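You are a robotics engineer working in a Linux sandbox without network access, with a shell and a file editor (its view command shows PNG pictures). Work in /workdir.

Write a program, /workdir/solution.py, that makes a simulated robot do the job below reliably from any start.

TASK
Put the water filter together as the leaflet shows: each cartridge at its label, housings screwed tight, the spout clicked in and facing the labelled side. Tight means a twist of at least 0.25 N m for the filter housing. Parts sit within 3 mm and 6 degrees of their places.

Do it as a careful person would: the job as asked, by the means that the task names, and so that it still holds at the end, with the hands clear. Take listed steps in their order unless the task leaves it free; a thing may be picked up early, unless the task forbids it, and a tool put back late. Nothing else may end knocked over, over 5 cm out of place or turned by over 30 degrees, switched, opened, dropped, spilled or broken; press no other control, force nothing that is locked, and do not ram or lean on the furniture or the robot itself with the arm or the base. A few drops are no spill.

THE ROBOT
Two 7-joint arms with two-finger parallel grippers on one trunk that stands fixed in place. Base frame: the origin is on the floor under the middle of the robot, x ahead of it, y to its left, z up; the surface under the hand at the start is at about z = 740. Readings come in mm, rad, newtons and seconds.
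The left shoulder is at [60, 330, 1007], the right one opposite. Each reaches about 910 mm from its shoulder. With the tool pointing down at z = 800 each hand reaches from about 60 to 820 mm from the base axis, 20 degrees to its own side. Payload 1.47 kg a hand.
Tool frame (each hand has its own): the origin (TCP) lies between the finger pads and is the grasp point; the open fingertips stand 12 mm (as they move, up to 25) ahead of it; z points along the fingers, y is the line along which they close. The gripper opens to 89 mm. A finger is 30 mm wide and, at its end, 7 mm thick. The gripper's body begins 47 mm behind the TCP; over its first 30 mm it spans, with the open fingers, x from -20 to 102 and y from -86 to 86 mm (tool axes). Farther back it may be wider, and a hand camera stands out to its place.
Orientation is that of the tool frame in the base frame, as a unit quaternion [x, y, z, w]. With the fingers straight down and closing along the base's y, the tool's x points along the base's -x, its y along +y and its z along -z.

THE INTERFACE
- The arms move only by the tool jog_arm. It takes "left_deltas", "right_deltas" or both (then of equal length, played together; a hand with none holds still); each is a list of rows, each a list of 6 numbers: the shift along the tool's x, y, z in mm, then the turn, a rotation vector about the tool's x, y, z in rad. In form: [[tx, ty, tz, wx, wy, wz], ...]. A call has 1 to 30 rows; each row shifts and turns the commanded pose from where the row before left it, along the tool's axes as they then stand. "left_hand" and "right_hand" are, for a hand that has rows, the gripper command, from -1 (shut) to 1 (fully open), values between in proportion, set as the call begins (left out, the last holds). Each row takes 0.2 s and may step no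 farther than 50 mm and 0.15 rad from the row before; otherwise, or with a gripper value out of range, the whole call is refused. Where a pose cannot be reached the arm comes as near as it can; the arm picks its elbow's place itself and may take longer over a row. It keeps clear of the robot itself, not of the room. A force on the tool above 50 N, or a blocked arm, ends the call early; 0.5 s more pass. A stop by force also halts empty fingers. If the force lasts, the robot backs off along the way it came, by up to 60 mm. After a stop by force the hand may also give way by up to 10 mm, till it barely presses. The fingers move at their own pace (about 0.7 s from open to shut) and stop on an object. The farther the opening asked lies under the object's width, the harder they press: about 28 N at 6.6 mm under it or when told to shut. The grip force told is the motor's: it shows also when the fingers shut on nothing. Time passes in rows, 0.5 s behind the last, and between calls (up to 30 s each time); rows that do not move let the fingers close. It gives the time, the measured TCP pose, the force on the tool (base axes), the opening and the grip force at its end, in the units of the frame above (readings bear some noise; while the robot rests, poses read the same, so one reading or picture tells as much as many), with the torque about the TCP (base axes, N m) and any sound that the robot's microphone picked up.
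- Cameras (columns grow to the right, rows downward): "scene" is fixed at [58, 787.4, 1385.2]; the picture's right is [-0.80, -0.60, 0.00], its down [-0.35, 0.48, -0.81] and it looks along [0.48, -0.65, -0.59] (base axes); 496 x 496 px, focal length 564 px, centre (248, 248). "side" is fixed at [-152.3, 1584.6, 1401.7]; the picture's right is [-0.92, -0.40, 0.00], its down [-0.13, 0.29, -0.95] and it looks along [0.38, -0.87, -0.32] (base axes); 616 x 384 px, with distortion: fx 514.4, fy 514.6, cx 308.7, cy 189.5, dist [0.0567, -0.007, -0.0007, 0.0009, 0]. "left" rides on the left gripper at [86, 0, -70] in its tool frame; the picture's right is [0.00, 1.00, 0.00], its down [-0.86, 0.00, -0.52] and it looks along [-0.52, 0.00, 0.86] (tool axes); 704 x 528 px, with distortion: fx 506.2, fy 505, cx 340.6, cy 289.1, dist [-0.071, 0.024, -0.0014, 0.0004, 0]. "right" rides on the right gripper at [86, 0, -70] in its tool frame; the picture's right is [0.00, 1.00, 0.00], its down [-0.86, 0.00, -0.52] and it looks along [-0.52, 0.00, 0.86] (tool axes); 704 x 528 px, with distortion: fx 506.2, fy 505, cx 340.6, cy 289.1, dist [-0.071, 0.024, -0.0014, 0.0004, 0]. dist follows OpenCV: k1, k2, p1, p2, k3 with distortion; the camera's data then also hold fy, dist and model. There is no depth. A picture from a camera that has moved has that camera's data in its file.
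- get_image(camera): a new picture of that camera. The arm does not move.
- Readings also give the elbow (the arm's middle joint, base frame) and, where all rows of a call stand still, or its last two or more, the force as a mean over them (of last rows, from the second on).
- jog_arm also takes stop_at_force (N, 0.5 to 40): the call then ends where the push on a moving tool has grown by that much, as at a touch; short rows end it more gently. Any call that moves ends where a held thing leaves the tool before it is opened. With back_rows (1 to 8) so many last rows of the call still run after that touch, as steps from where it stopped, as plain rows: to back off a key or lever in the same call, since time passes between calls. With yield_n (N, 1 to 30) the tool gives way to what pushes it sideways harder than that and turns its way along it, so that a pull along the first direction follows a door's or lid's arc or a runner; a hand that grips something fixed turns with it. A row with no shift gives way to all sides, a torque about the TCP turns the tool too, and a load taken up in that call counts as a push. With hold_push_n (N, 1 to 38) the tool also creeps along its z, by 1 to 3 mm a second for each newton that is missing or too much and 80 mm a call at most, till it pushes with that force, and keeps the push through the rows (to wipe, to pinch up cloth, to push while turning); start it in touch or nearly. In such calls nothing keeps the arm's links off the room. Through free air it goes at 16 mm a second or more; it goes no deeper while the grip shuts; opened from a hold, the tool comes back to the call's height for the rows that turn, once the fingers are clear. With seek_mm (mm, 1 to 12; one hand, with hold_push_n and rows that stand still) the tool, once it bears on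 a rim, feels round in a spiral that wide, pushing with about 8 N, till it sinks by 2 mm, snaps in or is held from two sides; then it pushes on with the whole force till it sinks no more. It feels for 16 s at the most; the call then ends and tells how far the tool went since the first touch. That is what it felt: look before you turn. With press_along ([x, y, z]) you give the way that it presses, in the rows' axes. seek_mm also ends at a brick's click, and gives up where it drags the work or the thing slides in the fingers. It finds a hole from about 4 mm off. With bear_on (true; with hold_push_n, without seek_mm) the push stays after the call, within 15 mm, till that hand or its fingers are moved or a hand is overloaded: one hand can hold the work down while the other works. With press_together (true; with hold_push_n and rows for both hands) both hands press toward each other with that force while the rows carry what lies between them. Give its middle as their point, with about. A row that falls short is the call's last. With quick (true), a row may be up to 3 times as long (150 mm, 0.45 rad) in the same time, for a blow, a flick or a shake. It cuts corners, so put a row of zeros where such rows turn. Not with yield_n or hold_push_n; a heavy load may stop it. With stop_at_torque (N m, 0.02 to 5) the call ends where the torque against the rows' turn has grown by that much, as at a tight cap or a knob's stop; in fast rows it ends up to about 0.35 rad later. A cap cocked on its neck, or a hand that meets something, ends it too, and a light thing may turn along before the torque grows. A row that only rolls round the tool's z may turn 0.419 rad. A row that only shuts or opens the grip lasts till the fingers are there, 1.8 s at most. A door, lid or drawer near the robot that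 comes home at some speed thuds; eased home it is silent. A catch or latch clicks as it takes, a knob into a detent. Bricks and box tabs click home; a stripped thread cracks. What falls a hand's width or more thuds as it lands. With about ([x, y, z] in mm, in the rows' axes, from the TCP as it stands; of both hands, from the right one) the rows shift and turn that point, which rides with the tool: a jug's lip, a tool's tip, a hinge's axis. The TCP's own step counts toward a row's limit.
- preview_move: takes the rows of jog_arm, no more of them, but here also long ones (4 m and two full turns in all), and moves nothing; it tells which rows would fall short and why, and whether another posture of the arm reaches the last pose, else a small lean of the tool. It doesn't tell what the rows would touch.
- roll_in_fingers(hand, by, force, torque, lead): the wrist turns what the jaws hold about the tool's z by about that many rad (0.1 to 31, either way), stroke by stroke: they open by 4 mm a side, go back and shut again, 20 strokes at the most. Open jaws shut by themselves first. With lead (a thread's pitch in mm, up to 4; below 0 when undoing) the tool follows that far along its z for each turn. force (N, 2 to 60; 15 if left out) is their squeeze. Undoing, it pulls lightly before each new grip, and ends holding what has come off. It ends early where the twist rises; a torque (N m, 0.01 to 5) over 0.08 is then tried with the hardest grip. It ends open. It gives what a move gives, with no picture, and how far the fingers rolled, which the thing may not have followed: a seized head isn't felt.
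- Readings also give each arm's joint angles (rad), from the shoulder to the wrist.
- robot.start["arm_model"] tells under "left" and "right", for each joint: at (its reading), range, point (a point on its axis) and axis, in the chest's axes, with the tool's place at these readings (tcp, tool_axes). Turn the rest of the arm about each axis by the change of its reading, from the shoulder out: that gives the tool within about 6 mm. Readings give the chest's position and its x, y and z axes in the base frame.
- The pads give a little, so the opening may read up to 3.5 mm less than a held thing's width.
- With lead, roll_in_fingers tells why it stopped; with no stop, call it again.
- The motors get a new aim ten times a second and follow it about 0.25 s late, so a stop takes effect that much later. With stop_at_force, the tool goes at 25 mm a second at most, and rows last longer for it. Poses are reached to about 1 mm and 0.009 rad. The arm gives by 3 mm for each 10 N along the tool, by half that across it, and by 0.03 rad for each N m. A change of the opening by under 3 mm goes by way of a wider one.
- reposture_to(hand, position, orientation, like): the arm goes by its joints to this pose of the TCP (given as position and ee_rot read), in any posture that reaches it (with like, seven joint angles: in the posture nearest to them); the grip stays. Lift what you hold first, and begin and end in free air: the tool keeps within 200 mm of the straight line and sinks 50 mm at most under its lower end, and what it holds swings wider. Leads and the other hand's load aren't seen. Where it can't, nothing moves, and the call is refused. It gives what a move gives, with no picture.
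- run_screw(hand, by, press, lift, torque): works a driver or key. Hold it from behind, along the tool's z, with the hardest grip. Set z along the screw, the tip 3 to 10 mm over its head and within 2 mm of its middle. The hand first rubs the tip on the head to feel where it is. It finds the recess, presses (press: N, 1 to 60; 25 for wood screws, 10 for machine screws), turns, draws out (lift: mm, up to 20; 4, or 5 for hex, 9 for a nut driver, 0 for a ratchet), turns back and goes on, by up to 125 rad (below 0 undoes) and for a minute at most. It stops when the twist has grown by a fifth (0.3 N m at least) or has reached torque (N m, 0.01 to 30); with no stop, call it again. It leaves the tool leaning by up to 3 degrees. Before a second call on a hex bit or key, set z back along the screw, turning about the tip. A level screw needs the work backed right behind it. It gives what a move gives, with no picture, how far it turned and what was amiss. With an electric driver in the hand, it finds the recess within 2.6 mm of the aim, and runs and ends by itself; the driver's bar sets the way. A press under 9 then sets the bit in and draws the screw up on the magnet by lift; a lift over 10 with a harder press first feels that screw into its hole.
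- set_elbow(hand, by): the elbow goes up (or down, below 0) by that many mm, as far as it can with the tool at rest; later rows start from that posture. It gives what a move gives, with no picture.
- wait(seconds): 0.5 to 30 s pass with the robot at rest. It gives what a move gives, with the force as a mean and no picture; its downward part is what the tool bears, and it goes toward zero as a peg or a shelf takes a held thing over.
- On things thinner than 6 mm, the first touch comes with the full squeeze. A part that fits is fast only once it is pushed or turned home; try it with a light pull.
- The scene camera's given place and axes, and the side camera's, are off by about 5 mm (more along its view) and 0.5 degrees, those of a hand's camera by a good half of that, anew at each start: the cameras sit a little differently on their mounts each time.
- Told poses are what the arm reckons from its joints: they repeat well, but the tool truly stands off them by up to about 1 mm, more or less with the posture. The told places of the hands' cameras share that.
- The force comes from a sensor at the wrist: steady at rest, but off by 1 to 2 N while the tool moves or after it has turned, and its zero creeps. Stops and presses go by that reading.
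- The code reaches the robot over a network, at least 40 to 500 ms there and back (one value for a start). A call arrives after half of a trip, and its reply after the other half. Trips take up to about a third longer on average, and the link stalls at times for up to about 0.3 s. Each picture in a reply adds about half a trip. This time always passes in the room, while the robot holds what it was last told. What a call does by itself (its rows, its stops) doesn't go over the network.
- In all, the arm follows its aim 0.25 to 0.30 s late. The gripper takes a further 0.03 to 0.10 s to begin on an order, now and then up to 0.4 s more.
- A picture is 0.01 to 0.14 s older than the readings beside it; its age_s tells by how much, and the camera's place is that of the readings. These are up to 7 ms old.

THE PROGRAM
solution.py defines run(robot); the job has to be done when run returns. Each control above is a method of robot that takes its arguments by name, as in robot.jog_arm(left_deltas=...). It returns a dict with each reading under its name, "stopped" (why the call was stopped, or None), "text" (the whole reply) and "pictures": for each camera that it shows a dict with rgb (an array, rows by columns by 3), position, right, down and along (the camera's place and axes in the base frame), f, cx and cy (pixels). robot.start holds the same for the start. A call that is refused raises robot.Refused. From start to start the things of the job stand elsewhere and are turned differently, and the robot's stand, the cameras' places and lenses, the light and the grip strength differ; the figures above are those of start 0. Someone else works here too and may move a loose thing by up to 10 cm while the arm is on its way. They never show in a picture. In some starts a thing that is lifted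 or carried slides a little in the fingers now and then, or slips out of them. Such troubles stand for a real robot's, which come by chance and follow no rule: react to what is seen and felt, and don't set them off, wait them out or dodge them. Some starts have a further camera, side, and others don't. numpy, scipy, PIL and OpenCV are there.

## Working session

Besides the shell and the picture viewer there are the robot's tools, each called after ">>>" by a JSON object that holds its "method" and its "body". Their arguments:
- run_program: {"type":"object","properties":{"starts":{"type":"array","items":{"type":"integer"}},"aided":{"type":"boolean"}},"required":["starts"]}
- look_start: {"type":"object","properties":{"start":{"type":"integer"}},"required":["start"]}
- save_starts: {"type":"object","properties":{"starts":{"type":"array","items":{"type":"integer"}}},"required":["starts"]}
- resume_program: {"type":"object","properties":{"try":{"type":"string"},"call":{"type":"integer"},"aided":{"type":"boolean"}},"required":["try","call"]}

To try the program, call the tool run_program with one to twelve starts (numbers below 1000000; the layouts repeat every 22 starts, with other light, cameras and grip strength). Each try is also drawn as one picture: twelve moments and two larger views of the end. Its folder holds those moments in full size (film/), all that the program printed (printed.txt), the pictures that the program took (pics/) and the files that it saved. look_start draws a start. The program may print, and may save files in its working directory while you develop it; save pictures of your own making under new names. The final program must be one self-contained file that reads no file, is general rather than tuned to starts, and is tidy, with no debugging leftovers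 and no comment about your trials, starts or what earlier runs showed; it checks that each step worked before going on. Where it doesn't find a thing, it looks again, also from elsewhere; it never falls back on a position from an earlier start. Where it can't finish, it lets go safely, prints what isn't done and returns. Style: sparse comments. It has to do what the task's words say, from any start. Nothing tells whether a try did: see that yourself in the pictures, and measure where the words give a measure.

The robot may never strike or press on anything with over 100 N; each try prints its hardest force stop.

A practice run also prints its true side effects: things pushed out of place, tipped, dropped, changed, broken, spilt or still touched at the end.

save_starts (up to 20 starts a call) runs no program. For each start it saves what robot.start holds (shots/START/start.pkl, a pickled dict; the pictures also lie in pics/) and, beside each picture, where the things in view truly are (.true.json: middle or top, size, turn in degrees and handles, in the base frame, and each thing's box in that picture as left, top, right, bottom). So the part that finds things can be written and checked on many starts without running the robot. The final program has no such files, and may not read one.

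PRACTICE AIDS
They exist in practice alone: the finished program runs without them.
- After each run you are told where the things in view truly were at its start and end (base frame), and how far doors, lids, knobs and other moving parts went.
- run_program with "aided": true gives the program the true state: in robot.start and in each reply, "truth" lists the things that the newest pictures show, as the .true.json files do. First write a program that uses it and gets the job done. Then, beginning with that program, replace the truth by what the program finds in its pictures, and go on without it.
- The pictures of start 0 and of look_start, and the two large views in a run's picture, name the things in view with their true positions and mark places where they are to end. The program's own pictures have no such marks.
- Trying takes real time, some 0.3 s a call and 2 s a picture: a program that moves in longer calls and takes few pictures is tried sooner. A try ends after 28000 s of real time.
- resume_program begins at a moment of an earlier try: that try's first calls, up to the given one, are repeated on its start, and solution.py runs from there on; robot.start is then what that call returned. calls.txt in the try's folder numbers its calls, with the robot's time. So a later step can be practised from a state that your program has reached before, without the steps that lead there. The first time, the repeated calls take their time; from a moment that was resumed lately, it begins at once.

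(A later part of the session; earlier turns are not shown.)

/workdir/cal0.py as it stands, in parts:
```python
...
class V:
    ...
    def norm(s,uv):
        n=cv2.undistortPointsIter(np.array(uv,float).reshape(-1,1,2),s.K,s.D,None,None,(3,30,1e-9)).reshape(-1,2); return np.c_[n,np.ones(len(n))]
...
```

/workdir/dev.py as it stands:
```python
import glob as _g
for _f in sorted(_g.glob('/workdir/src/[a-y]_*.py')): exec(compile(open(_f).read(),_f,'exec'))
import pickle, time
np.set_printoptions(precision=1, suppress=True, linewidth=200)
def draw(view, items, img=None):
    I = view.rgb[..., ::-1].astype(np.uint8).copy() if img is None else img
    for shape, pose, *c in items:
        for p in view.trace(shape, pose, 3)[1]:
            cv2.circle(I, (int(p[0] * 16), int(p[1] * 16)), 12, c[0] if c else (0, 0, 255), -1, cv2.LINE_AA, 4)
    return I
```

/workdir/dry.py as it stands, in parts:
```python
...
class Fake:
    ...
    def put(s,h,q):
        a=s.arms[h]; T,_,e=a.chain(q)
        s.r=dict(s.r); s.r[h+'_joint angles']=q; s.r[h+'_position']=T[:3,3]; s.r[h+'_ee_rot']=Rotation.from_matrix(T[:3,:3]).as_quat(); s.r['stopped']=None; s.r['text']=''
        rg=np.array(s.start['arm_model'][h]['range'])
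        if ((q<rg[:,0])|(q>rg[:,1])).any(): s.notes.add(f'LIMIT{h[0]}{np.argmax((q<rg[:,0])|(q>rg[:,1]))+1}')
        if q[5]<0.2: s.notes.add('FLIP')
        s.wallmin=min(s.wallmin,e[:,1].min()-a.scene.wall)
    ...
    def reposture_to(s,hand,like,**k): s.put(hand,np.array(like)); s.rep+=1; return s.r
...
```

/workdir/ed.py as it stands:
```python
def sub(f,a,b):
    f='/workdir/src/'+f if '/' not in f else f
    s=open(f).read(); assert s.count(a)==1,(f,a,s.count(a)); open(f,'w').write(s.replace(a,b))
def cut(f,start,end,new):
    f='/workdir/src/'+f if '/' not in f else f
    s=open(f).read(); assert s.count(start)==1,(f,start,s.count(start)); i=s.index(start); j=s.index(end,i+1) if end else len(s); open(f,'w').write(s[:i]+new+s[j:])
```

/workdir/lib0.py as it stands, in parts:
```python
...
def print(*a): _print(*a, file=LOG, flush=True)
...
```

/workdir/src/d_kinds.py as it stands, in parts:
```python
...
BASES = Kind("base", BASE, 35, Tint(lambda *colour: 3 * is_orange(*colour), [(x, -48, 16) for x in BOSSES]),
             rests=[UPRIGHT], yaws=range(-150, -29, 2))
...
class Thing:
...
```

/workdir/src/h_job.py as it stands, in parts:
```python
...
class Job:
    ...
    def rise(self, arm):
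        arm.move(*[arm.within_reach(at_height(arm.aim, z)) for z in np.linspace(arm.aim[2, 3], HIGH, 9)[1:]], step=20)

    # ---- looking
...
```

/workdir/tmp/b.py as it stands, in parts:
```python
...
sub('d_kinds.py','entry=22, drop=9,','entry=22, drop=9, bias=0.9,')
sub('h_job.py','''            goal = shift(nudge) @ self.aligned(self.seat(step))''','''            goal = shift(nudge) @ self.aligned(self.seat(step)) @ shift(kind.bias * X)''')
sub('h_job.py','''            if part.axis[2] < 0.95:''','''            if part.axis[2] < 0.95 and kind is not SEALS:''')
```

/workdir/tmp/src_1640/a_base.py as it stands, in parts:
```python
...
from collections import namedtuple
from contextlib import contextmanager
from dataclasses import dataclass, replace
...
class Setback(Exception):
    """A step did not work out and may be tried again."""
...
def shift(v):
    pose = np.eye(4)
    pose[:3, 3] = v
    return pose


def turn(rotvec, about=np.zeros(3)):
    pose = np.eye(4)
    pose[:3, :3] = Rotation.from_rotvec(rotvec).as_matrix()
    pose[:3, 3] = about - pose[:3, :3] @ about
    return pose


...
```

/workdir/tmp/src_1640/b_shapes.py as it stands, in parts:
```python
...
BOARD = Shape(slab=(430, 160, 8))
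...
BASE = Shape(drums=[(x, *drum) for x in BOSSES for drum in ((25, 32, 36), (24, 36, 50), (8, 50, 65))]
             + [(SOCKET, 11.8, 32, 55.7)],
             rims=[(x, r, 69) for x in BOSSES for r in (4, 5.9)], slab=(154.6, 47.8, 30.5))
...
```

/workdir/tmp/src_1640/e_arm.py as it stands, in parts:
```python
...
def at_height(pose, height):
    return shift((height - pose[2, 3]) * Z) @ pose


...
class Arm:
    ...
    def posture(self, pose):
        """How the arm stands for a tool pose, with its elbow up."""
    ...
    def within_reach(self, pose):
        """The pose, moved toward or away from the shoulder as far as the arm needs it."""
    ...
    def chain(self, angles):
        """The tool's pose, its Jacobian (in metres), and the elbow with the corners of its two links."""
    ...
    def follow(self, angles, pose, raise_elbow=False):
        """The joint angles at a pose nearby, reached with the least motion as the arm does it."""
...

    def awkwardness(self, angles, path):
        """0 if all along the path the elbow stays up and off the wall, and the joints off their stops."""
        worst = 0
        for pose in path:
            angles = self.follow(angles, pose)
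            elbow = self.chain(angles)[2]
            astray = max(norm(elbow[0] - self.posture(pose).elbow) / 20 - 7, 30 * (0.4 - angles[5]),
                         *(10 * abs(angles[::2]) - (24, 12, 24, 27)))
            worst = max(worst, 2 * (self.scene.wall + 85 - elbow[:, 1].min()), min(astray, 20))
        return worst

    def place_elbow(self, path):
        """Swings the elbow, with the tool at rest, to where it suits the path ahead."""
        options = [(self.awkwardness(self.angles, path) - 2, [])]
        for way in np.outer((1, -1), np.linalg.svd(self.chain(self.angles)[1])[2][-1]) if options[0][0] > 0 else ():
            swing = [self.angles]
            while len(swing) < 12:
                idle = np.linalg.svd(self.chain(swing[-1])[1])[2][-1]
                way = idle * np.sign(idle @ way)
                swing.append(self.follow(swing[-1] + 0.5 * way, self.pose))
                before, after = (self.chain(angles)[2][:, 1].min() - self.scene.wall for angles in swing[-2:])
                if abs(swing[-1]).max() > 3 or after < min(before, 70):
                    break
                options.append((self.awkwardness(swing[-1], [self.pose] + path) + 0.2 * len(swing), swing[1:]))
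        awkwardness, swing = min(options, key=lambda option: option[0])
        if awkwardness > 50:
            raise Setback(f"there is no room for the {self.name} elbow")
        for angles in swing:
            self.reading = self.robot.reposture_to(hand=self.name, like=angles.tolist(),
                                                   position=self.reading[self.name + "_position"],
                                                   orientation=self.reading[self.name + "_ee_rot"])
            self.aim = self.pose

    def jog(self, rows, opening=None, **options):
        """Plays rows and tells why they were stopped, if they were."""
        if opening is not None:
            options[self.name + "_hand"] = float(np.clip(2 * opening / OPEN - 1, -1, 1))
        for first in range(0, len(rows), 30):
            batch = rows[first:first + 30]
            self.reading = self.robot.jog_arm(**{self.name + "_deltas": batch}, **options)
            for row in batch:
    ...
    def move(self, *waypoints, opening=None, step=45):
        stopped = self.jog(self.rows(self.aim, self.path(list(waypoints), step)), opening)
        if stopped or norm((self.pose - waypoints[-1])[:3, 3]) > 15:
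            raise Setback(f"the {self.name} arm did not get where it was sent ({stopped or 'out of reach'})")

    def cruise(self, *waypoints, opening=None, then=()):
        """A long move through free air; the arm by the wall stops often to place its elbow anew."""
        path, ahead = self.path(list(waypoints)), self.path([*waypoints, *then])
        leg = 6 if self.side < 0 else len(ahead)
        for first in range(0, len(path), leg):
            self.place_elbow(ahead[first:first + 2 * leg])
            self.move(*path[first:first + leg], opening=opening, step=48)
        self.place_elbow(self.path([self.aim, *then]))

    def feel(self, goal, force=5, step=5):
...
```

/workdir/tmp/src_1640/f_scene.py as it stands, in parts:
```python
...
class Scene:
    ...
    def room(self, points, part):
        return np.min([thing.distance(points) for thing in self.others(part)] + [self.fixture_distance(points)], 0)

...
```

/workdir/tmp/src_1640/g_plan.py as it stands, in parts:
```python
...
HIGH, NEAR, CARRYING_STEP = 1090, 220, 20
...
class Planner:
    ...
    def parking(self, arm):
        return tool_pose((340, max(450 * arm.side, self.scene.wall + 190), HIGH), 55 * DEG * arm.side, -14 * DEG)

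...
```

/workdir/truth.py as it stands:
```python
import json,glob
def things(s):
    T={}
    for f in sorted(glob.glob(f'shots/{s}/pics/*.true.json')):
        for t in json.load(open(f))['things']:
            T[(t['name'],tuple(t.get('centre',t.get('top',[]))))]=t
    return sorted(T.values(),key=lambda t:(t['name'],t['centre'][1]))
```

```bash
cd /workdir; diff <(cat src/[a-h]_*.py z_debug.py) runs/035_start113/solution.py; cat z_debug.py; tail -30 runs/035_start113/log.txt | cut -c1-220
```

```text
506d505
<     bias: float = 0  # how far it seems shifted toward the camera when it hangs right over its seat
571c570
<              seat=32, entry=22, drop=9, bias=0.9, sway=(2, 3, 0), proof=0.55, yaws=range(0, 360, 10))
---
>              seat=32, entry=22, drop=9, sway=(2, 3, 0), proof=0.55, yaws=range(0, 360, 10))
1758c1757
<             if part.axis[2] < 0.95 and kind is not SEALS:
---
>             if part.axis[2] < 0.95:
1770c1769
<             goal = shift(nudge) @ self.aligned(self.seat(step)) @ shift(kind.bias * X)
---
>             goal = shift(nudge) @ self.aligned(self.seat(step))
1872c1871
<         while self.todo and failures < 7:
---
>         while self.todo and failures < 3:
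2076a2076,2110
> 
> 
> def _seal_truth(arm, about):
>     out = arm.robot.get_image(camera=arm.name)
>     t = min((t for t in out['truth'] if 'seal' in t['name']), key=lambda t: norm(t['centre'] - about))
>     return f"z{t['centre'][2] - 783:.0f} tilt {t.get('tilt')}"
> def _perform(self, step):
>     if step is not self.steps[0]:
>         self.todo[1:] = []
>         return
>     T = _S.setdefault('trials', [(m, o) for o in ((1.2, 0), (-1.2, 0), (0.9, 0.9), (-0.9, -0.9), (-0.9, 0.9), (0.9, -0.9)) for m in 'ABC'])
>     while T:
>         _S['mode'], _S['off'] = T.pop(0)
>         arm = self.bring(step)
>         self.release()
>         _L('TRIAL', _S['mode'], _S['off'], _S['res'], '-> free', _seal_truth(arm, self.seat(step)[:3, 3]))
>         if self.in_place(step, arm):
>             self.record(step, None)
>             self.scene.loose.append(Thing(SEAL, self.seat(step), SEALS, examined=True))
> Job.perform = _perform
> _wr = Arm.wriggle
> def _wriggle(self, depth, about):
>     off = self.aim[:3, :2] @ _S['off'] * (1, 1, 0)
>     self.move(shift(off * 3) @ self.aim)
>     self.move(shift(off * -2) @ self.aim)
>     about = about + off
>     if _S['mode'] == 'A':
>         _wr(self, depth, about)
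>     else:
>         depth += 3.5 * (_S['mode'] == 'C')
>         twist = np.copysign(0.11, self.posture(self.aim).roll) * Z
>         poses = [shift(-depth * (i - (i + 5) // 6) / 25 * Z) @ turn((6 - abs(i % 12 - 6)) * twist, about) @ self.aim for i in range(1, 31)]
>         self.jog(self.rows(self.aim, poses), stop_at_force=12)
>     _S['res'] = f"held {_seal_truth(self, about)} F {self.reading[self.name + '_contact_force']} {'STOP' if self.reading['stopped'] else ''}"
> Arm.wriggle = _wriggle


# ---------------------------------------------------------------- DEBUG WRAPPER
import pickle as _pk, time as _tm, sys as _sys, traceback as _tb
np.set_printoptions(precision=1, suppress=True, linewidth=220)
_S = dict(n=0, t=0.0, truth=None, recs=[], log=None, depth=0, wall=999)


def _L(*a):
    print(f"[{_S['n']} {_S['t']:.0f}s]" + ' ' * _S['depth'], *a, file=_S['log'], flush=True)


def _ang(T):
    yaw = heading(T[:3, 1]) - np.pi / 2
    L = inv(turn(yaw * Z)) @ T
    return f'{T[:3, 3]} {round(yaw / DEG) % 360}/{round(np.arctan2(L[0, 2], -L[2, 2]) / DEG)}'


class _Robot:
    def __init__(s, r):
        s.r, s.start, s.Refused = r, r.start, r.Refused

    def __getattr__(s, name):
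        def call(**k):
            _S['n'] += 1
            try:
                out = getattr(s.r, name)(**k)
            except s.Refused as e:
                _L('REFUSED', name, e)
                raise
            _S['t'] = out.get('t', _S['t'])
            if name == 'get_image':
                p = out['pictures'][k['camera']]
                p['n'], p['cam'], p['truth'] = _S['n'], k['camera'], out.get('truth')
            elif name == 'preview_move':
                if 'short' in out['text']: _L('preview', out['text'][:200])
            else:
                h = k.get('hand') or ('left' if 'left_deltas' in k else 'right')
                heard = [l for l in out['text'].split('\n') if 'heard' in l]
                room = out['right_elbow'][1] - _S['job'].scene.wall
                _S['wall'] = min(_S['wall'], room)
                if out['stopped'] or heard or name != 'jog_arm' or h + '_hand' in k and len(k[h + '_deltas']) == 1 or room < 62:
                    _L('.', name, h[0], out[h + '_position'], 'op', out[h + '_opening'], 'F', out[h + '_contact_force'], 'M', np.array(out[h + '_moment']) * 100,
                       (out['stopped'] or '')[:60], *heard, f'room {room:.0f}' if room < 75 else '',
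                       [l for l in out['text'].split('\n') if 'rolled' in l] if name == 'roll_in_fingers' else '')
            return out
        return call


def _trace(cls, name, show=lambda *a, **k: ''):
    f = getattr(cls, name)

    def g(self, *a, **k):
        _L(name, show(self, *a, **k))
        _S['depth'] += 1
        t0 = _tm.process_time()
        try:
            return f(self, *a, **k)
        except Setback as e:
            if not getattr(e, 'told', 0):
                e.told = 1
                _L('SETBACK', e, [f'{x.name}:{x.lineno}' for x in _tb.extract_tb(e.__traceback__) if x.name != 'g'])
            raise
        finally:
            _S['depth'] -= 1
            if _tm.process_time() - t0 > 20: _L('cpu', name, round(_tm.process_time() - t0))
    setattr(cls, name, g)


def _err(thing, pose, truth):
    kind = thing.kind
    if not truth or kind is None: return ''
    c = apply(pose, {SPOUTS: (36, 0, 100.5), BUNGS: (0, 0, 15), HOUSINGS: (0, 0, 72)}.get(kind, (0, 0, kind.middle)))
    T = [t for t in (truth['things'] if isinstance(truth, dict) else truth) if kind.name.split()[0] in t['name'] and (kind is not HOUSINGS or 'seal' not in t['name'])]
    if not T: return 'no truth'
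    t = min(T, key=lambda t: norm(c - t['centre']))
    return f"err {c - t['centre']} tilt {t.get('tilt', 0)}" + (f" yaw {t['yaw']}" if kind in (SPOUTS, BASES) or t.get('tilt', 0) > 10 else '')


_fit, _refit = fit, Scene.refit


def fit(*a, **k):
    _S.setdefault('fits', []).append(_fit(*a, **k))
    if _sys._getframe(1).f_code.co_name == '<genexpr>' and not isinstance(a[0], Fingers): _L('end share', round(_S['fits'][-1][1], 2))
    return _S['fits'][-1]


def _vrec(v):
    return dict(pic={k: x for k, x in v.picture.items() if k != 'rgb'}, pose=v.pose, tool=v.tool, opening=v.opening, white=v.white)


def _srec(s):
    return (s.drums, s.sleeves, s.rims, s.tubes, s.slab)


_vinit = View.__init__


def _view(self, picture, pose, tool, opening=None, white=None):
    _vinit(self, picture, pose, tool, opening, white)
    self.opening = opening


View.__init__ = _view


def refit(self, thing, views, play, focus=None, also=(), **k):
    _S['fits'], before = [], thing.pose
    seen = _refit(self, thing, views, play, focus, also, **k)
    who = [f.name for f in _tb.extract_stack(limit=5)[:-1] if f.name not in ('g', 'track')][-1]
    if k.get('proof') == 0.3: who = 'near'
    if not _S['fits']:
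        _L(f"fit#{len(_S['recs'])}", who, thing.kind.name[:4], 'out of sight')
        pose, share = before, 0
    else:
        pose, share = _S['fits'][np.argmax([s - 0.06 * i for i, (_, s) in enumerate(_S['fits'])])]
        at = apply(inv(before), focus) if focus is not None else np.zeros(3)
        _L(f"fit#{len(_S['recs'])}", who, thing.kind.name[:4], 'ok' if seen else 'NO', '/'.join(f'{100 * s:.0f}' for _, s in _S['fits']), 'mv', apply(pose, at) - apply(before, at),
           f'tilt {np.degrees(np.arccos(min(1, pose[2, 2]))):.1f}', f'yaw {Thing(None, pose).yaw / DEG:.1f}' if not Thing(None, pose, thing.kind).spins else '',
           _err(thing, pose, views[-1].picture['truth']))
    _S['recs'].append(dict(kind=thing.kind.name, shape=_srec(thing.shape), before=before, after=pose, share=share, play=play[0], plays=play, focus=focus, who=who, seen=seen,
                           others=[(_srec(o.shape), o.pose) for o in self.others(thing) + list(also)], views=[_vrec(v) for v in views]))
    return seen


Scene.refit = refit
_sight_load = Job.sight_load


def sight_load(self, view):
    _S['fits'], before = [], view.tool @ self.carrying.held
    part = _sight_load(self, view)
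    sh = [s for _, s in _S['fits']]
    _L(f"fit#{len(_S['recs'])}", 'load', part.kind.name[:4], f'{100 * sh[0]:.0f}/{100 * max(sh[1:]):.0f}', 'mv', part.foot - before[:3, 3],
       f'tilt {np.degrees(np.arccos(min(1, part.pose[2, 2]))):.1f}', _err(part, part.pose, view.picture['truth']))
    _S['recs'].append(dict(kind=part.kind.name, shape=_srec(part.shape), before=before, after=part.pose, share=sh[0], play=None, focus=None, who='sight_load', seen=True,
                           others=[], views=[_vrec(view)]))
    return part


Job.sight_load = sight_load
_find = Scene.find


def find(self, kind, views, count, *a):
    t0 = _tm.process_time()
    found = _find(self, kind, views, count, *a)
    truth = [t for v in views for t in (v.picture['truth'] or [])]
    if count:
        _L('find', kind.name, f'{len(found)}/{count}', f'{_tm.process_time() - t0:.0f}s', *[f"{t.middle}{'' if t.spins else f'~{np.degrees(np.arccos(min(1, t.axis[2]))):.0f}'} {_err(t, t.pose, truth)};" for t in found])
    if kind is BUNGS: _S['recs'].append(dict(survey=[_vrec(v) for v in views], base=self.base.pose, shape=_srec(self.base.shape), board=self.board.pose))
    return found


Scene.find = find
for _n in 'survey', 'free_hands', 'release', 'set_down', 'look_for_base':
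    _trace(Job, _n)
for _n in 'perform', 'insert', 'tighten', 'in_place':
    _trace(Job, _n, lambda s, step, *a, **k: step)
_trace(Job, 'examine', lambda s, p: p.kind.name)
_trace(Planner, 'clearing', lambda *a, **k: '')
_trace(Job, 'pick', lambda s, p: f'{p.part.kind.name} {p.arm.name} cost {p.cost:.1f} take {_ang(p.take)} give {_ang(p.give) if p.give is not None else None}')
_jinit = Job.__init__


def _job(self, robot):
    _S['job'] = self
    _jinit(self, robot)


Job.__init__ = _job
_run = run


def run(robot):
    _S['log'] = open('log.txt', 'w')
    try:
        _run(_Robot(robot))
    finally:
        _pk.dump(_S['recs'], open('recs.pkl', 'wb'))
        print('t', round(_S['t']), 'cpu', round(_tm.process_time()), 'calls', _S['n'], 'wall', round(_S['wall']))
[110 208s] free_hands 
[111 209s]  . jog_arm l [593.0, 277.5, 805.5] op 88.3 F [0.0, 0.1, -0.3] M [-2.  0. -1.]   
[113 215s]  . jog_arm r [339.8, -242.6, 1089.9] op 88.7 F [0.7, -0.1, 1.2] M [-2.  7.  3.]   
[114 217s] survey 
[127 236s]  . reposture_to r [340.2, -242.2, 1090.3] op 88.7 F [0.6, -0.1, 1.5] M [-3.  6.  2.]   
[141 254s]  fit#29 survey base ok 59/58 mv [-0.1 -0.3 -1.1] tilt 0.0 yaw -90.0 no truth
[141 254s]  fit#30 survey bung ok 64/64 mv [-0.1  0.1 -0. ] tilt 0.0  err [ 1.2 -1.5 -0.6] tilt 0
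[141 254s]  fit#31 survey bung ok 72/73 mv [ 0.3  0.  -0.5] tilt 0.0  err [ 0.  -1.  -1.6] tilt 0
[141 254s]  fit#32 survey bung ok 74/75 mv [ 0.1  0.2 -0.5] tilt 0.0  err [ 0.1 -1.4 -2. ] tilt 0
[141 254s]  fit#33 survey hous ok 70/70 mv [0.1 0.1 0.2] tilt 0.0  err [ 0.4 -0.9  1.3] tilt 0
[141 254s]  fit#34 survey hous ok 70/70 mv [0.1 0.1 0.4] tilt 0.0  err [ 0.4 -2.   1.4] tilt 0
[141 254s]  fit#35 survey hous ok 70/70 mv [ 0.  -0.   0.3] tilt 0.0  err [-0.7 -1.3  0.6] tilt 0
[141 254s]  fit#36 survey mine ok 75/75 mv [ 0.1 -0.1 -0.3] tilt 0.0  err [ 0.4 -1.2 -1.3] tilt 0
[141 254s]  fit#37 survey carb ok 90/90 mv [-0.   0.3 -0.7] tilt 0.0  err [ 0.1 -0.8 -3.4] tilt 0
[141 254s]  fit#38 survey seal ok 80/80 mv [-0.1  0.1  0.1] tilt 1.5  err [ 1.  -2.8  0.6] tilt 0
[141 254s]  fit#39 survey seal ok 78/77 mv [-0.   0.1  0.1] tilt 1.7  err [ 1.3 -2.6  0.2] tilt 0
[141 254s]  fit#40 survey sedi ok 65/65 mv [-0.1 -0.1 -0.3] tilt 0.0  err [-0.1 -1.4 -1.3] tilt 0
[141 254s]  fit#41 survey spou ok 60/59 mv [0.  0.1 0.4] tilt 2.6 yaw -250.3 err [ 0.5 -1.1 -0.8] tilt 2 yaw -160.0
[141 254s]  fit#42 survey seal ok 79/80 mv [-0.2 -2.4  0.3] tilt 5.9 yaw -29.4 err [ 0.1 -0.9 -1.5] tilt 0
[141 254s] pick seal left cost 2.9 take [594.2 274.4 805.1] 111/0 give [591.6 275.7 813.4] 111/-4
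[146 273s]  fit#44 sight_part seal ok 96/100 mv [0.4 1.7 0. ] tilt 5.6 yaw -37.0 err [ 0.5  0.7 -1.5] tilt 0
[146 273s]  fit#45 near bung ok 89/88 mv [ 0.7  1.4 -0.4] tilt 0.0  err [ 1.9 -0.1 -1. ] tilt 0
[149 276s]  fit#46 sight_part seal ok 96/100 mv [-0.2  0.5 -0.1] tilt 5.1 yaw -46.9 err [ 0.3  1.2 -1.5] tilt 0
[149 276s]  fit#47 near bung ok 87/89 mv [-0.5  0.5 -0.6] tilt 0.0  err [ 1.5  0.4 -1.6] tilt 0
[152 280s]  . jog_arm l [593.3, 276.5, 806.7] op 54.3 F [-0.1, 0.5, 1.2] M [  0. -11.   1.]   
[153 281s]  . jog_arm l [592.7, 276.3, 806.3] op 76.4 F [-0.3, 0.0, 0.1] M [ 1. -4.  1.]   
[153 281s]  SETBACK the seal is not properly in the fingers ['pick:1685']
[153 281s] free_hands 
[154 282s]  . jog_arm l [592.7, 276.3, 806.4] op 88.3 F [-0.1, 0.1, 0.0] M [-1. -2.  0.]   
[156 289s]  . jog_arm r [340.9, -241.9, 1089.8] op 88.7 F [0.6, -0.4, 1.7] M [-1.  4.  2.]   
```

```bash
cd /workdir; cat runs/035_start116/printed.txt | cut -c1-200; grep -n "seal" runs/035_start113/log.txt | cut -c1-220 | head -40
```

```text
seal at place 1: the left arm did not get where it was sent (stopped in row 5 (left hand): the held thing left the tool; the commanded pose is now the measured one)
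seal at place 1: the left arm did not get where it was sent (stopped in row 5 (left hand): the held thing left the tool; the commanded pose is now the measured one)
seal at place 1: the seal has swung in the fingers
Not done: seal at place 1, seal at place 2, seal at place 3, sediment cartridge at place 1, carbon cartridge at place 2, mineral cartridge at place 3, bung at place 1, bung at place 2, bung at place 3
t 569 cpu 146 calls 253 wall 109
11:[32 51s]  find seal 3/3 1s [719.  162.1 758.3] err [ 1.  -2.9  0.3] tilt 0; [719.2  62.2 758.1] err [ 1.2 -2.8  0.1] tilt 0; [715.8 263.7 756.8] err [-2.2 -1.3 -1.2] tilt 0;
15:[32 51s] pick seal left cost 2.1 take [715.8 263.6 773.5] 180/0 give [593.3 273.9 806.8] 150/0
16:[37 90s]  fit#2 sight_part seal ok 98/98 mv [ 3.1  2.1 -0.4] tilt 0.3  err [ 0.9  0.8 -1.6] tilt 0
17:[40 93s]  fit#3 sight_part seal ok 97/98 mv [-0.1 -0.  -0.2] tilt 0.3  err [ 0.8  0.8 -1.8] tilt 0
19:[43 97s] insert seal at place 1
20:[46 101s]  fit#4 load seal 97/97 mv [-0.1  0.2  0.7] tilt 0.8 err [ 0.7  0.9 -2. ] tilt 1
22:[49 107s]  fit#6 load seal 94/97 mv [ 0.1 -0.1  0.2] tilt 0.4 err [ 0.7  0.6 -1.2] tilt 0
27:[57 117s] in_place seal at place 1
29:[58 117s]  fit#9 in_place seal ok 100 mv [-0.1 -0.3 -0.5] tilt 0.0  err [ 0.4  0.7 -3.4] tilt 0
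30:[58 117s] pick seal left cost 2.7 take [593.5 276.  802.7] 150/0 give [593.5 276.  811.7] 150/0
31:[61 123s]  fit#10 sight_part seal ok 100/100 mv [-0.3 -0.1 -0.2] tilt 0.7  err [ 0.3  0.8 -3.1] tilt 0
32:[64 127s]  fit#11 sight_part seal ok 100/100 mv [-0.2 -0.   0.1] tilt 1.2  err [ 0.1  0.8 -3. ] tilt 0
35:[68 132s]  SETBACK the seal is not properly in the fingers ['pick:1685']
49:[98 176s]  fit#21 survey seal ok 81/81 mv [0.  0.  0.2] tilt 1.5  err [ 1.  -2.9  0.5] tilt 0
50:[98 176s]  fit#22 survey seal ok 80/79 mv [0.1 0.1 0.1] tilt 1.5  err [ 1.3 -2.7  0.2] tilt 0
53:[98 176s]  fit#25 survey seal ok 67/79 mv [ 0.4 -1.6  1.4] tilt 6.2 yaw -22.7 err [-0.4 -0.8 -1.6] tilt 0
54:[98 176s] pick seal left cost 2.9 take [594.3 274.7 804.7] 127/0 give [592.1 272.2 812.5] 247/-5
55:[103 199s]  fit#27 sight_part seal ok 92/94 mv [ 0.2  1.8 -0.1] tilt 6.0 yaw -24.4 err [-0.2  1.  -1.7] tilt 0
56:[106 203s]  fit#28 sight_part seal ok 88/88 mv [-0.5  0.5 -0. ] tilt 5.4 yaw -30.8 err [-0.7  1.5 -1.8] tilt 0
59:[110 208s]  SETBACK the seal is not properly in the fingers ['pick:1685']
74:[141 254s]  fit#38 survey seal ok 80/80 mv [-0.1  0.1  0.1] tilt 1.5  err [ 1.  -2.8  0.6] tilt 0
75:[141 254s]  fit#39 survey seal ok 78/77 mv [-0.   0.1  0.1] tilt 1.7  err [ 1.3 -2.6  0.2] tilt 0
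78:[141 254s]  fit#42 survey seal ok 79/80 mv [-0.2 -2.4  0.3] tilt 5.9 yaw -29.4 err [ 0.1 -0.9 -1.5] tilt 0
79:[141 254s] pick seal left cost 2.9 take [594.2 274.4 805.1] 111/0 give [591.6 275.7 813.4] 111/-4
80:[146 273s]  fit#44 sight_part seal ok 96/100 mv [0.4 1.7 0. ] tilt 5.6 yaw -37.0 err [ 0.5  0.7 -1.5] tilt 0
82:[149 276s]  fit#46 sight_part seal ok 96/100 mv [-0.2  0.5 -0.1] tilt 5.1 yaw -46.9 err [ 0.3  1.2 -1.5] tilt 0
86:[153 281s]  SETBACK the seal is not properly in the fingers ['pick:1685']
```

```bash
cd /workdir; cat > tmp/a.py <<'E'
from dry import *
r=Fake(3); job=Job(r); r.arms={a.name:a for a in job.arms}; r.notes=set(); sc=job.scene; by=165
sc.base=Thing(BASE,shift((593,by,748))@turn(-np.pi/2*Z),BASES); sc.board=Thing(BOARD,shift((613,by,740))@turn(-np.pi/2*Z))
a=job.arms[1]; q=np.array([2.53, 0.73, -1.77, 1.84, 0.18, 1.13, 1.03]); r.put('right',q); a.reading=r.r; a.aim=a.pose
path=a.path([job.planner.parking(a)])
print(a.awkwardness(q,path[:12]))
for way in np.outer((1, -1), np.linalg.svd(a.chain(q)[1])[2][-1]):
    s=[q]
    for i in range(20):
        idle = np.linalg.svd(a.chain(s[-1])[1])[2][-1]
        way = idle * np.sign(idle @ way)
        s.append(a.follow(s[-1] + 0.5 * way, a.pose))
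        c=a.chain(s[-1])[2]
        print(i,s[-1].round(2).tolist(),c[0].round(),round(c[:,1].min()-sc.wall),round(a.awkwardness(s[-1],[a.pose]+path[:6]),1),round(a.awkwardness(s[-1],[a.pose]+path[:12]),1),round(a.awkwardness(s[-1],[a.pose]+path),1))
        if abs(s[-1]).max()>3.3: break
    print()
E
./py tmp/a.py; grep -h "reposture_to" runs/03[12]*/log.txt runs/029*/log.txt | wc -l;  grep -h "REFUSED" runs/*/log.txt | cut -c1-150 | sort | uniq -c
```

```text
18.609886718223038
0 [2.61, 0.46, -1.69, 1.84, -0.15, 1.13, 1.26] [ -21. -222. 1272.] 166 11.7 60.5 113.3
1 [2.65, 0.19, -1.58, 1.82, -0.46, 1.2, 1.48] [  37. -258. 1295.] 126 12.6 83.3 144.1
2 [2.64, 0.09, -1.51, 1.82, -0.56, 1.25, 1.55] [  59. -269. 1298.] 113 223.0 364.7 449.1
3 [2.47, 0.04, -1.31, 1.81, -0.62, 1.28, 1.59] [  72. -275. 1299.] 107 229.1 394.8 504.3
4 [2.13, 0.02, -0.96, 1.81, -0.64, 1.29, 1.6] [  77. -277. 1299.] 105 214.5 406.1 544.7
5 [1.78, 0.01, -0.6, 1.81, -0.65, 1.29, 1.61] [  79. -278. 1299.] 104 181.3 388.6 572.3
6 [1.42, 0.01, -0.25, 1.8, -0.65, 1.3, 1.61] [  81. -278. 1299.] 104 147.1 330.4 548.4
7 [1.07, 0.01, 0.11, 1.8, -0.66, 1.3, 1.61] [  82. -278. 1299.] 103 115.3 256.4 452.0
8 [0.72, 0.01, 0.46, 1.8, -0.66, 1.3, 1.61] [  83. -279. 1299.] 103 82.5 186.8 320.2
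9 [0.37, 0.02, 0.82, 1.8, -0.67, 1.3, 1.62] [  85. -279. 1299.] 102 46.1 128.3 213.4
10 [0.02, 0.03, 1.18, 1.8, -0.68, 1.31, 1.63] [  89. -281. 1299.] 100 12.4 88.8 151.9
11 [-0.22, 0.1, 1.46, 1.79, -0.75, 1.36, 1.67] [ 106. -287. 1298.] 94 228.2 397.5 510.8
12 [-0.24, 0.28, 1.6, 1.77, -0.91, 1.48, 1.76] [ 149. -298. 1289.] 81 229.5 385.0 484.0
13 [-0.15, 0.57, 1.74, 1.75, -1.16, 1.72, 1.88] [ 217. -302. 1258.] 76 214.0 347.5 422.7
14 [-0.04, 0.86, 1.88, 1.73, -1.4, 1.98, 1.95] [ 274. -289. 1210.] 90 163.6 275.6 325.9
15 [0.09, 1.13, 2.04, 1.73, -1.65, 2.25, 1.96] [ 310. -261. 1154.] 123 77.3 170.5 200.8
16 [0.23, 1.36, 2.2, 1.74, -1.92, 2.5, 1.9] [ 323. -224. 1099.] 166 12.7 45.3 65.3
17 [0.38, 1.54, 2.34, 1.78, -2.24, 2.69, 1.76] [ 318. -188. 1053.] 208 14.3 17.4 20
18 [0.51, 1.67, 2.45, 1.82, -2.6, 2.81, 1.54] [ 302. -158. 1018.] 241 15.4 19.7 20
19 [0.62, 1.76, 2.52, 1.84, -2.98, 2.86, 1.27] [ 283. -133.  993.] 268 16.0 20 20

0 [2.44, 1.0, -1.86, 1.82, 0.49, 1.22, 0.81] [ -89. -138. 1178.] 260 9.4 14.2 19.4
1 [2.32, 1.26, -1.99, 1.79, 0.78, 1.38, 0.63] [ -91.  -98. 1116.] 304 9.2 12.5 17.4
2 [2.18, 1.51, -2.16, 1.76, 1.04, 1.59, 0.49] [ -69.  -66. 1053.] 341 11.1 11.5 15.0
3 [1.99, 1.72, -2.38, 1.74, 1.26, 1.83, 0.4] [ -27.  -46. 1000.] 364 13.5 13.5 13.5
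4 [1.77, 1.88, -2.64, 1.73, 1.48, 2.07, 0.36] [ 27. -38. 962.] 374 15.5 15.6 15.6
5 [1.53, 1.97, -2.92, 1.73, 1.69, 2.3, 0.37] [ 85. -41. 941.] 370 17.2 17.2 17.2
6 [1.28, 1.99, -3.19, 1.74, 1.93, 2.51, 0.42] [141. -53. 936.] 356 20 20 20
7 [1.05, 1.96, -3.43, 1.77, 2.22, 2.68, 0.55] [191. -71. 942.] 336 20 20 20

203
      1 [5 903s] REFUSED reposture_to it found no way there; nothing moved
```

```bash
cd /workdir; cat cover.py setup.py; cp -r src tmp/src_1820
```

```text
"""coverage of recovery plans: one part dropped at random, half of them rolled against something"""
from setup import *
kind={'c':SEDIMENT,'b':BUNGS,'h':HOUSINGS,'s':SPOUTS,'r':SEALS}[sys.argv[1]]
for n in range(int(sys.argv[2]),int(sys.argv[3])):
    rng=np.random.default_rng(n); lay=int(rng.integers(22))
    upto={SEDIMENT:3,BUNGS:8,HOUSINGS:11,SPOUTS:12,SEALS:2}[kind]
    r,job,sc=setup(lay,upto); blind(job); part=sc.parts(kind)[0]; by=sc.base.foot[1]
    while True:
        p=np.array([rng.uniform(250,790),by+rng.uniform(-480,480),0.]); p[2]=sc.floor(p[None])[0]
        pose=shift(p)@turn(rng.uniform(0,6.3)*Z if n%4!=3 else rng.integers(4)*np.pi/2*Z)@kind.rests[rng.integers(1,len(kind.rests))]
        sk=apply(pose,kind.shape.skin); gap=sc.room(sk,part).min()
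        if sc.on_table(replace(part,pose=pose)) and 0<gap<(3 if n%2 else 999): break
    part.pose=pose; out=[]; op=job.pick
    def pick(plan):
        out.append(f"{plan.part.kind.name[:3]}{'' if plan.part.upright else '~'}:{plan.arm.name[0]}{plan.cost:.0f}"); r.width=plan.hold.width; op(plan)
    def push(plan):
        out.append(f'PUSH{(plan.give-plan.take)[:2,3].round()}{plan.arm.name[0]}({ang(plan.take)})'); r.width=0
        job.survey=lambda thorough:0; Job.push(job,plan); plan.part.pose=plan.give@plan.held; sc.loose.append(plan.part)
    job.pick=pick; job.push=push; t0=time.time(); head=f'{n} L{lay} at {p[0]:.0f},{p[1]-by:.0f} yaw {part.yaw/DEG:.0f} r{len(part.rests)-1} gap {gap:.0f}'; r.notes=set()
    try: job.bring(job.steps[upto])
    except Setback as e: out.append('FAIL '+str(e))
    print(head,*out,*r.notes,f'{time.time()-t0:.0f}s',flush=True)
from dry import *
def setup(n,upto):
    r=Fake(n%22); job=Job(r); r.arms={a.name:a for a in job.arms}; r.notes=set(); sc=job.scene
    T=[t for k in (n%22,n%22+22) if k<40 for t in things(k)]
    by=[t for t in T if t['name']=='filter base'][0]['centre'][1]
    sc.base=Thing(BASE,shift((593,by,748))@turn(-np.pi/2*Z),BASES); sc.board=Thing(BOARD,shift((613,by,740))@turn(-np.pi/2*Z))
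    for t in truth_things(T):
        if all(norm(t.middle-o.middle)>10 for o in sc.loose): sc.loose.append(t)
    for st in job.steps[:upto]:
        c=[t for t in sc.parts(st.kind) if t.upright] or sc.parts(st.kind)
        sc.loose.remove(c[0]); job.record(st,st.kind.seat)
    for a in job.arms: a.unwind(); a.cruise(job.planner.parking(a))
    return r,job,sc
def blind(job):
    sc=job.scene
    Arm.look=lambda s:None; Arm.calibrate=lambda s,v:v; sc.refit=job.sight_part=lambda *a,**k:True
    job.sight_load=lambda v:None; job.in_place=lambda step,*a,**k:job.record(step,step.kind.seat) or True; job.check_grip=lambda:None
    def tell(part):
        for b in (90,180,270): job.view_of(part.middle,part.yaw+b*DEG)
        part.examined=True
    job.examine=tell; job.click=lambda f:True
def verbose(r):
    oj=r.jog_arm; import traceback
    def jog(**k):
        Q=[]; op=r.put; r.put=lambda h,q:(Q.append(q),op(h,q))
        out=oj(**k); r.put=op; h='left' if 'left_deltas' in k else 'right'
        if len(Q)>6: print(h[0],'>'.join(f.name for f in traceback.extract_stack()[-6:-2]),ang(r.arms[h].chain(Q[-1])[0]),out[h+'_position'].round(),'q',Q[-1].round(1),'minq6',np.min(Q,0)[5].round(2))
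        return out
    r.jog_arm=jog
```

```bash
cd /workdir; cat mkr; cat e11.py; diff <(cat src/[a-h]_*.py z_debug.py) runs/036_start113/solution.py; head -5 runs/036_start113/calls.txt; tail -3 runs/036_start113/calls.txt; cat runs/036_start113/log.txt | cut -c1-200
```

```text
#!/bin/bash
cd /workdir; cat e9.py e11.py > tmp/e911.py; ./mk tmp/e911.py; sed -i "s/failures < 7/failures < ${1:-3}/" solution.py


def _run(robot):
    t = robot.start['t']
    by, upto = min(_CASES, key=lambda c: abs(c[0] - t))[1:]
    job = preset(robot, by, upto)
    job.todo[0].begun = True
    survey = job.survey
    job.survey = lambda thorough: survey(True)
    job.free_hands()
    stop = upto + _MORE
    perform = job.perform

    def limited(step):
        if job.steps.index(step) > stop: raise KeyboardInterrupt
        perform(step)
    job.perform = limited
    try: job.work()
    except KeyboardInterrupt: print('stopped for practice')
    job.free_hands()
    print(*job.todo, sep=', ')


_MORE = 0
_CASES = [(1372, 115, 12), (121, 115, 0), (114, 15, 0), (142, 65, 1), (109, -35, 0), (217, 15, 2), (1446, 65, 12), (1114, 115, 12), (1179, 65, 9), (1732, 65, 10), (685, 15, 9)]
2076a2077,2109
> 
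> 
> def preset(robot, by, upto):
>     job = Job(robot); sc = job.scene
>     sc.base = Thing(BASE, shift((593, by, 748)) @ turn(-np.pi / 2 * Z), BASES)
>     sc.board = Thing(BOARD, shift((613, by, 740)) @ turn(-np.pi / 2 * Z))
>     for st in job.steps[:upto]:
>         job.record(st, st.kind.seat - 9 * (st.kind is HOUSINGS)); job.todo.pop(0)
>     job.labels = [SEDIMENT, CARBON, MINERAL]
>     return job
> 
> 
> def _run(robot):
>     job = preset(robot, 165, 8); a = job.arms[1]
>     def tell(tag): print(tag, a.angles.round(2).tolist(), (a.chain(a.angles)[2][:, 1] - job.scene.wall).round().tolist(), a.reading['right_elbow'], _ang(a.pose))
>     tell('now'); print(np.round(a.model['range'], 2).tolist())
>     rp = robot.reposture_to
>     def reposture(**k):
>         try:
>             out = rp(**k)
>         except robot.Refused as e:
>             print('refused', np.round(k['like'], 2).tolist(), e); raise
>         a.reading = out; tell('rep ' + str(np.round(k['like'], 2).tolist())); return out
>     robot.reposture_to = reposture
>     try:
>         job.free_hands(); tell('risen')
>         a.cruise(job.planner.parking(a)); tell('parked')
>     except (Setback, robot.Refused) as e:
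>         print(e)
>         for by in (30, 30, -30):
>             try:
>                 a.reading = robot.set_elbow(hand='right', by=by); tell(f'elbow {by}')
>             except robot.Refused as e: print(e)
1 0.1 s get_image
2 0.2 s get_image
3 2.1 s jog_arm
4 12.1 s reposture_to
5 13.3 s reposture_to
472 905.1 s set_elbow
473 906.2 s set_elbow
474 907.4 s set_elbow
[0 0s] free_hands 
[1 895s]  . jog_arm l [338.5, 449.6, 1090.9] op 88.7 F [-0.2, 0.9, -0.3] M [-12.  -1.   1.]   
[3 898s]  . jog_arm r [372.1, 84.5, 824.2] op 59.3 F [0.2, 0.0, 0.1] M [ 1.  4. -1.]   
[5 903s] REFUSED reposture_to it found no way there; nothing moved
[6 905s] . set_elbow r [370.8, 85.4, 1090.6] op 59.3 F [0.3, 0.2, 0.1] M [-1.  5. -3.]   
[7 906s] . set_elbow r [371.1, 85.2, 1090.9] op 59.3 F [0.3, -0.1, 0.2] M [3. 5. 0.]   
[8 907s] . set_elbow r [371.7, 84.2, 1091.0] op 59.3 F [-0.1, 0.2, 0.2] M [ 0.  1. -3.]   
```

```bash
cd /workdir; diff -r src tmp/src_1820 && echo same; cat ed.py; cat > tmp/a.py <<'E'
from ed import *
cut('e_arm.py','    def awkwardness(','    def jog(','''    def awkwardness(self, angles, path):
        """Pose by pose: 0 for as long as the elbow stays up and off the wall, and the joints off their stops."""
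        worst = [0]
        for pose in path:
            angles = self.follow(angles, pose)
            elbow = self.chain(angles)[2]
            astray = max(norm(elbow[0] - self.posture(pose).elbow) / 20 - 7, 30 * (0.4 - angles[5]),
                         *(10 * abs(angles[::2]) - (24, 12, 24, 27)))
            worst.append(max(worst[-1], 2 * (self.scene.wall + 85 - elbow[:, 1].min()), min(astray, 20)))
        return np.array(worst[1:])

    def swings(self):
        """Series of joint angles that swing the elbow, with the tool at rest, between the wall and the trunk."""
        def margins(angles):
            elbow = self.chain(angles)[2][:, 1]
            return np.r_[elbow.min() - self.scene.wall - 70, self.side * elbow[0] - 150, 3 - abs(angles)]

        for way in np.outer((1, -1), np.linalg.svd(self.chain(self.angles)[1])[2][-1]):
            swing = [self.angles]
            while len(swing) < 12:
                idle = np.linalg.svd(self.chain(swing[-1])[1])[2][-1]
                way = idle * np.sign(idle @ way)
                swing.append(self.follow(swing[-1] + 0.5 * way, self.pose))
                if (margins(swing[-1]) < margins(swing[-2]).clip(max=0)).any():
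                    break
                yield swing[1:]

    def place_elbow(self, path, needed=1):
        """Swings the elbow to where it suits the path, and tells for how many of its poses there is then room."""
        options = [(self.awkwardness(self.angles, path)[-1] - 2.2, [])]
        if options[0][0] > 0:
            options += [(self.awkwardness(swing[-1], [self.pose] + path)[-1] + 0.2 * len(swing), swing)
                        for swing in self.swings()]
        with suppress(self.robot.Refused):
            for angles in min(options, key=lambda option: option[0])[1]:
                self.reading = self.robot.reposture_to(hand=self.name, like=angles.tolist(),
                                                       position=self.reading[self.name + "_position"],
                                                       orientation=self.reading[self.name + "_ee_rot"])
                self.aim = self.pose
        count = sum(self.awkwardness(self.angles, path) < 50)
        if count < needed:
            raise Setback(f"there is no room for the {self.name} elbow")
        return count

''')
sub('e_arm.py','''        for first in range(0, len(path), leg):
            self.place_elbow(ahead[first:first + 2 * leg])
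            self.move(*path[first:first + leg], opening=opening, step=48)
        self.place_elbow(self.path([self.aim, *then]))
''','''        while path:
            count = min(leg, self.place_elbow(ahead[:2 * leg]))
            self.move(*path[:count], opening=opening, step=48)
            path, ahead = path[count:], ahead[count:]
        rest = self.path([self.aim, *then])
        self.place_elbow(rest, len(rest))
''')
sub('a_base.py','from contextlib import contextmanager','from contextlib import contextmanager, suppress')
sub('h_job.py','''        arm.move(*[arm.within_reach(at_height(arm.aim, z)) for z in np.linspace(arm.aim[2, 3], HIGH, 9)[1:]], step=20)
''','''        poses = [arm.within_reach(at_height(arm.aim, z)) for z in np.linspace(arm.aim[2, 3], HIGH, 9)]
        arm.move(*poses[1:5], step=20)
        arm.cruise(*poses[5:])
''')
E
./py tmp/a.py; sed -n '/def awkwardness/,/def jog/p' src/e_arm.py | tail -5; ./mk
```

```text
same
def sub(f,a,b):
    f='/workdir/src/'+f if '/' not in f else f
    s=open(f).read(); assert s.count(a)==1,(f,a,s.count(a)); open(f,'w').write(s.replace(a,b))
def cut(f,start,end,new):
    f='/workdir/src/'+f if '/' not in f else f
    s=open(f).read(); assert s.count(start)==1,(f,start,s.count(start)); i=s.index(start); j=s.index(end,i+1) if end else len(s); open(f,'w').write(s[:i]+new+s[j:])
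        if count < needed:
            raise Setback(f"there is no room for the {self.name} elbow")
        return count

    def jog(self, rows, opening=None, **options):
```

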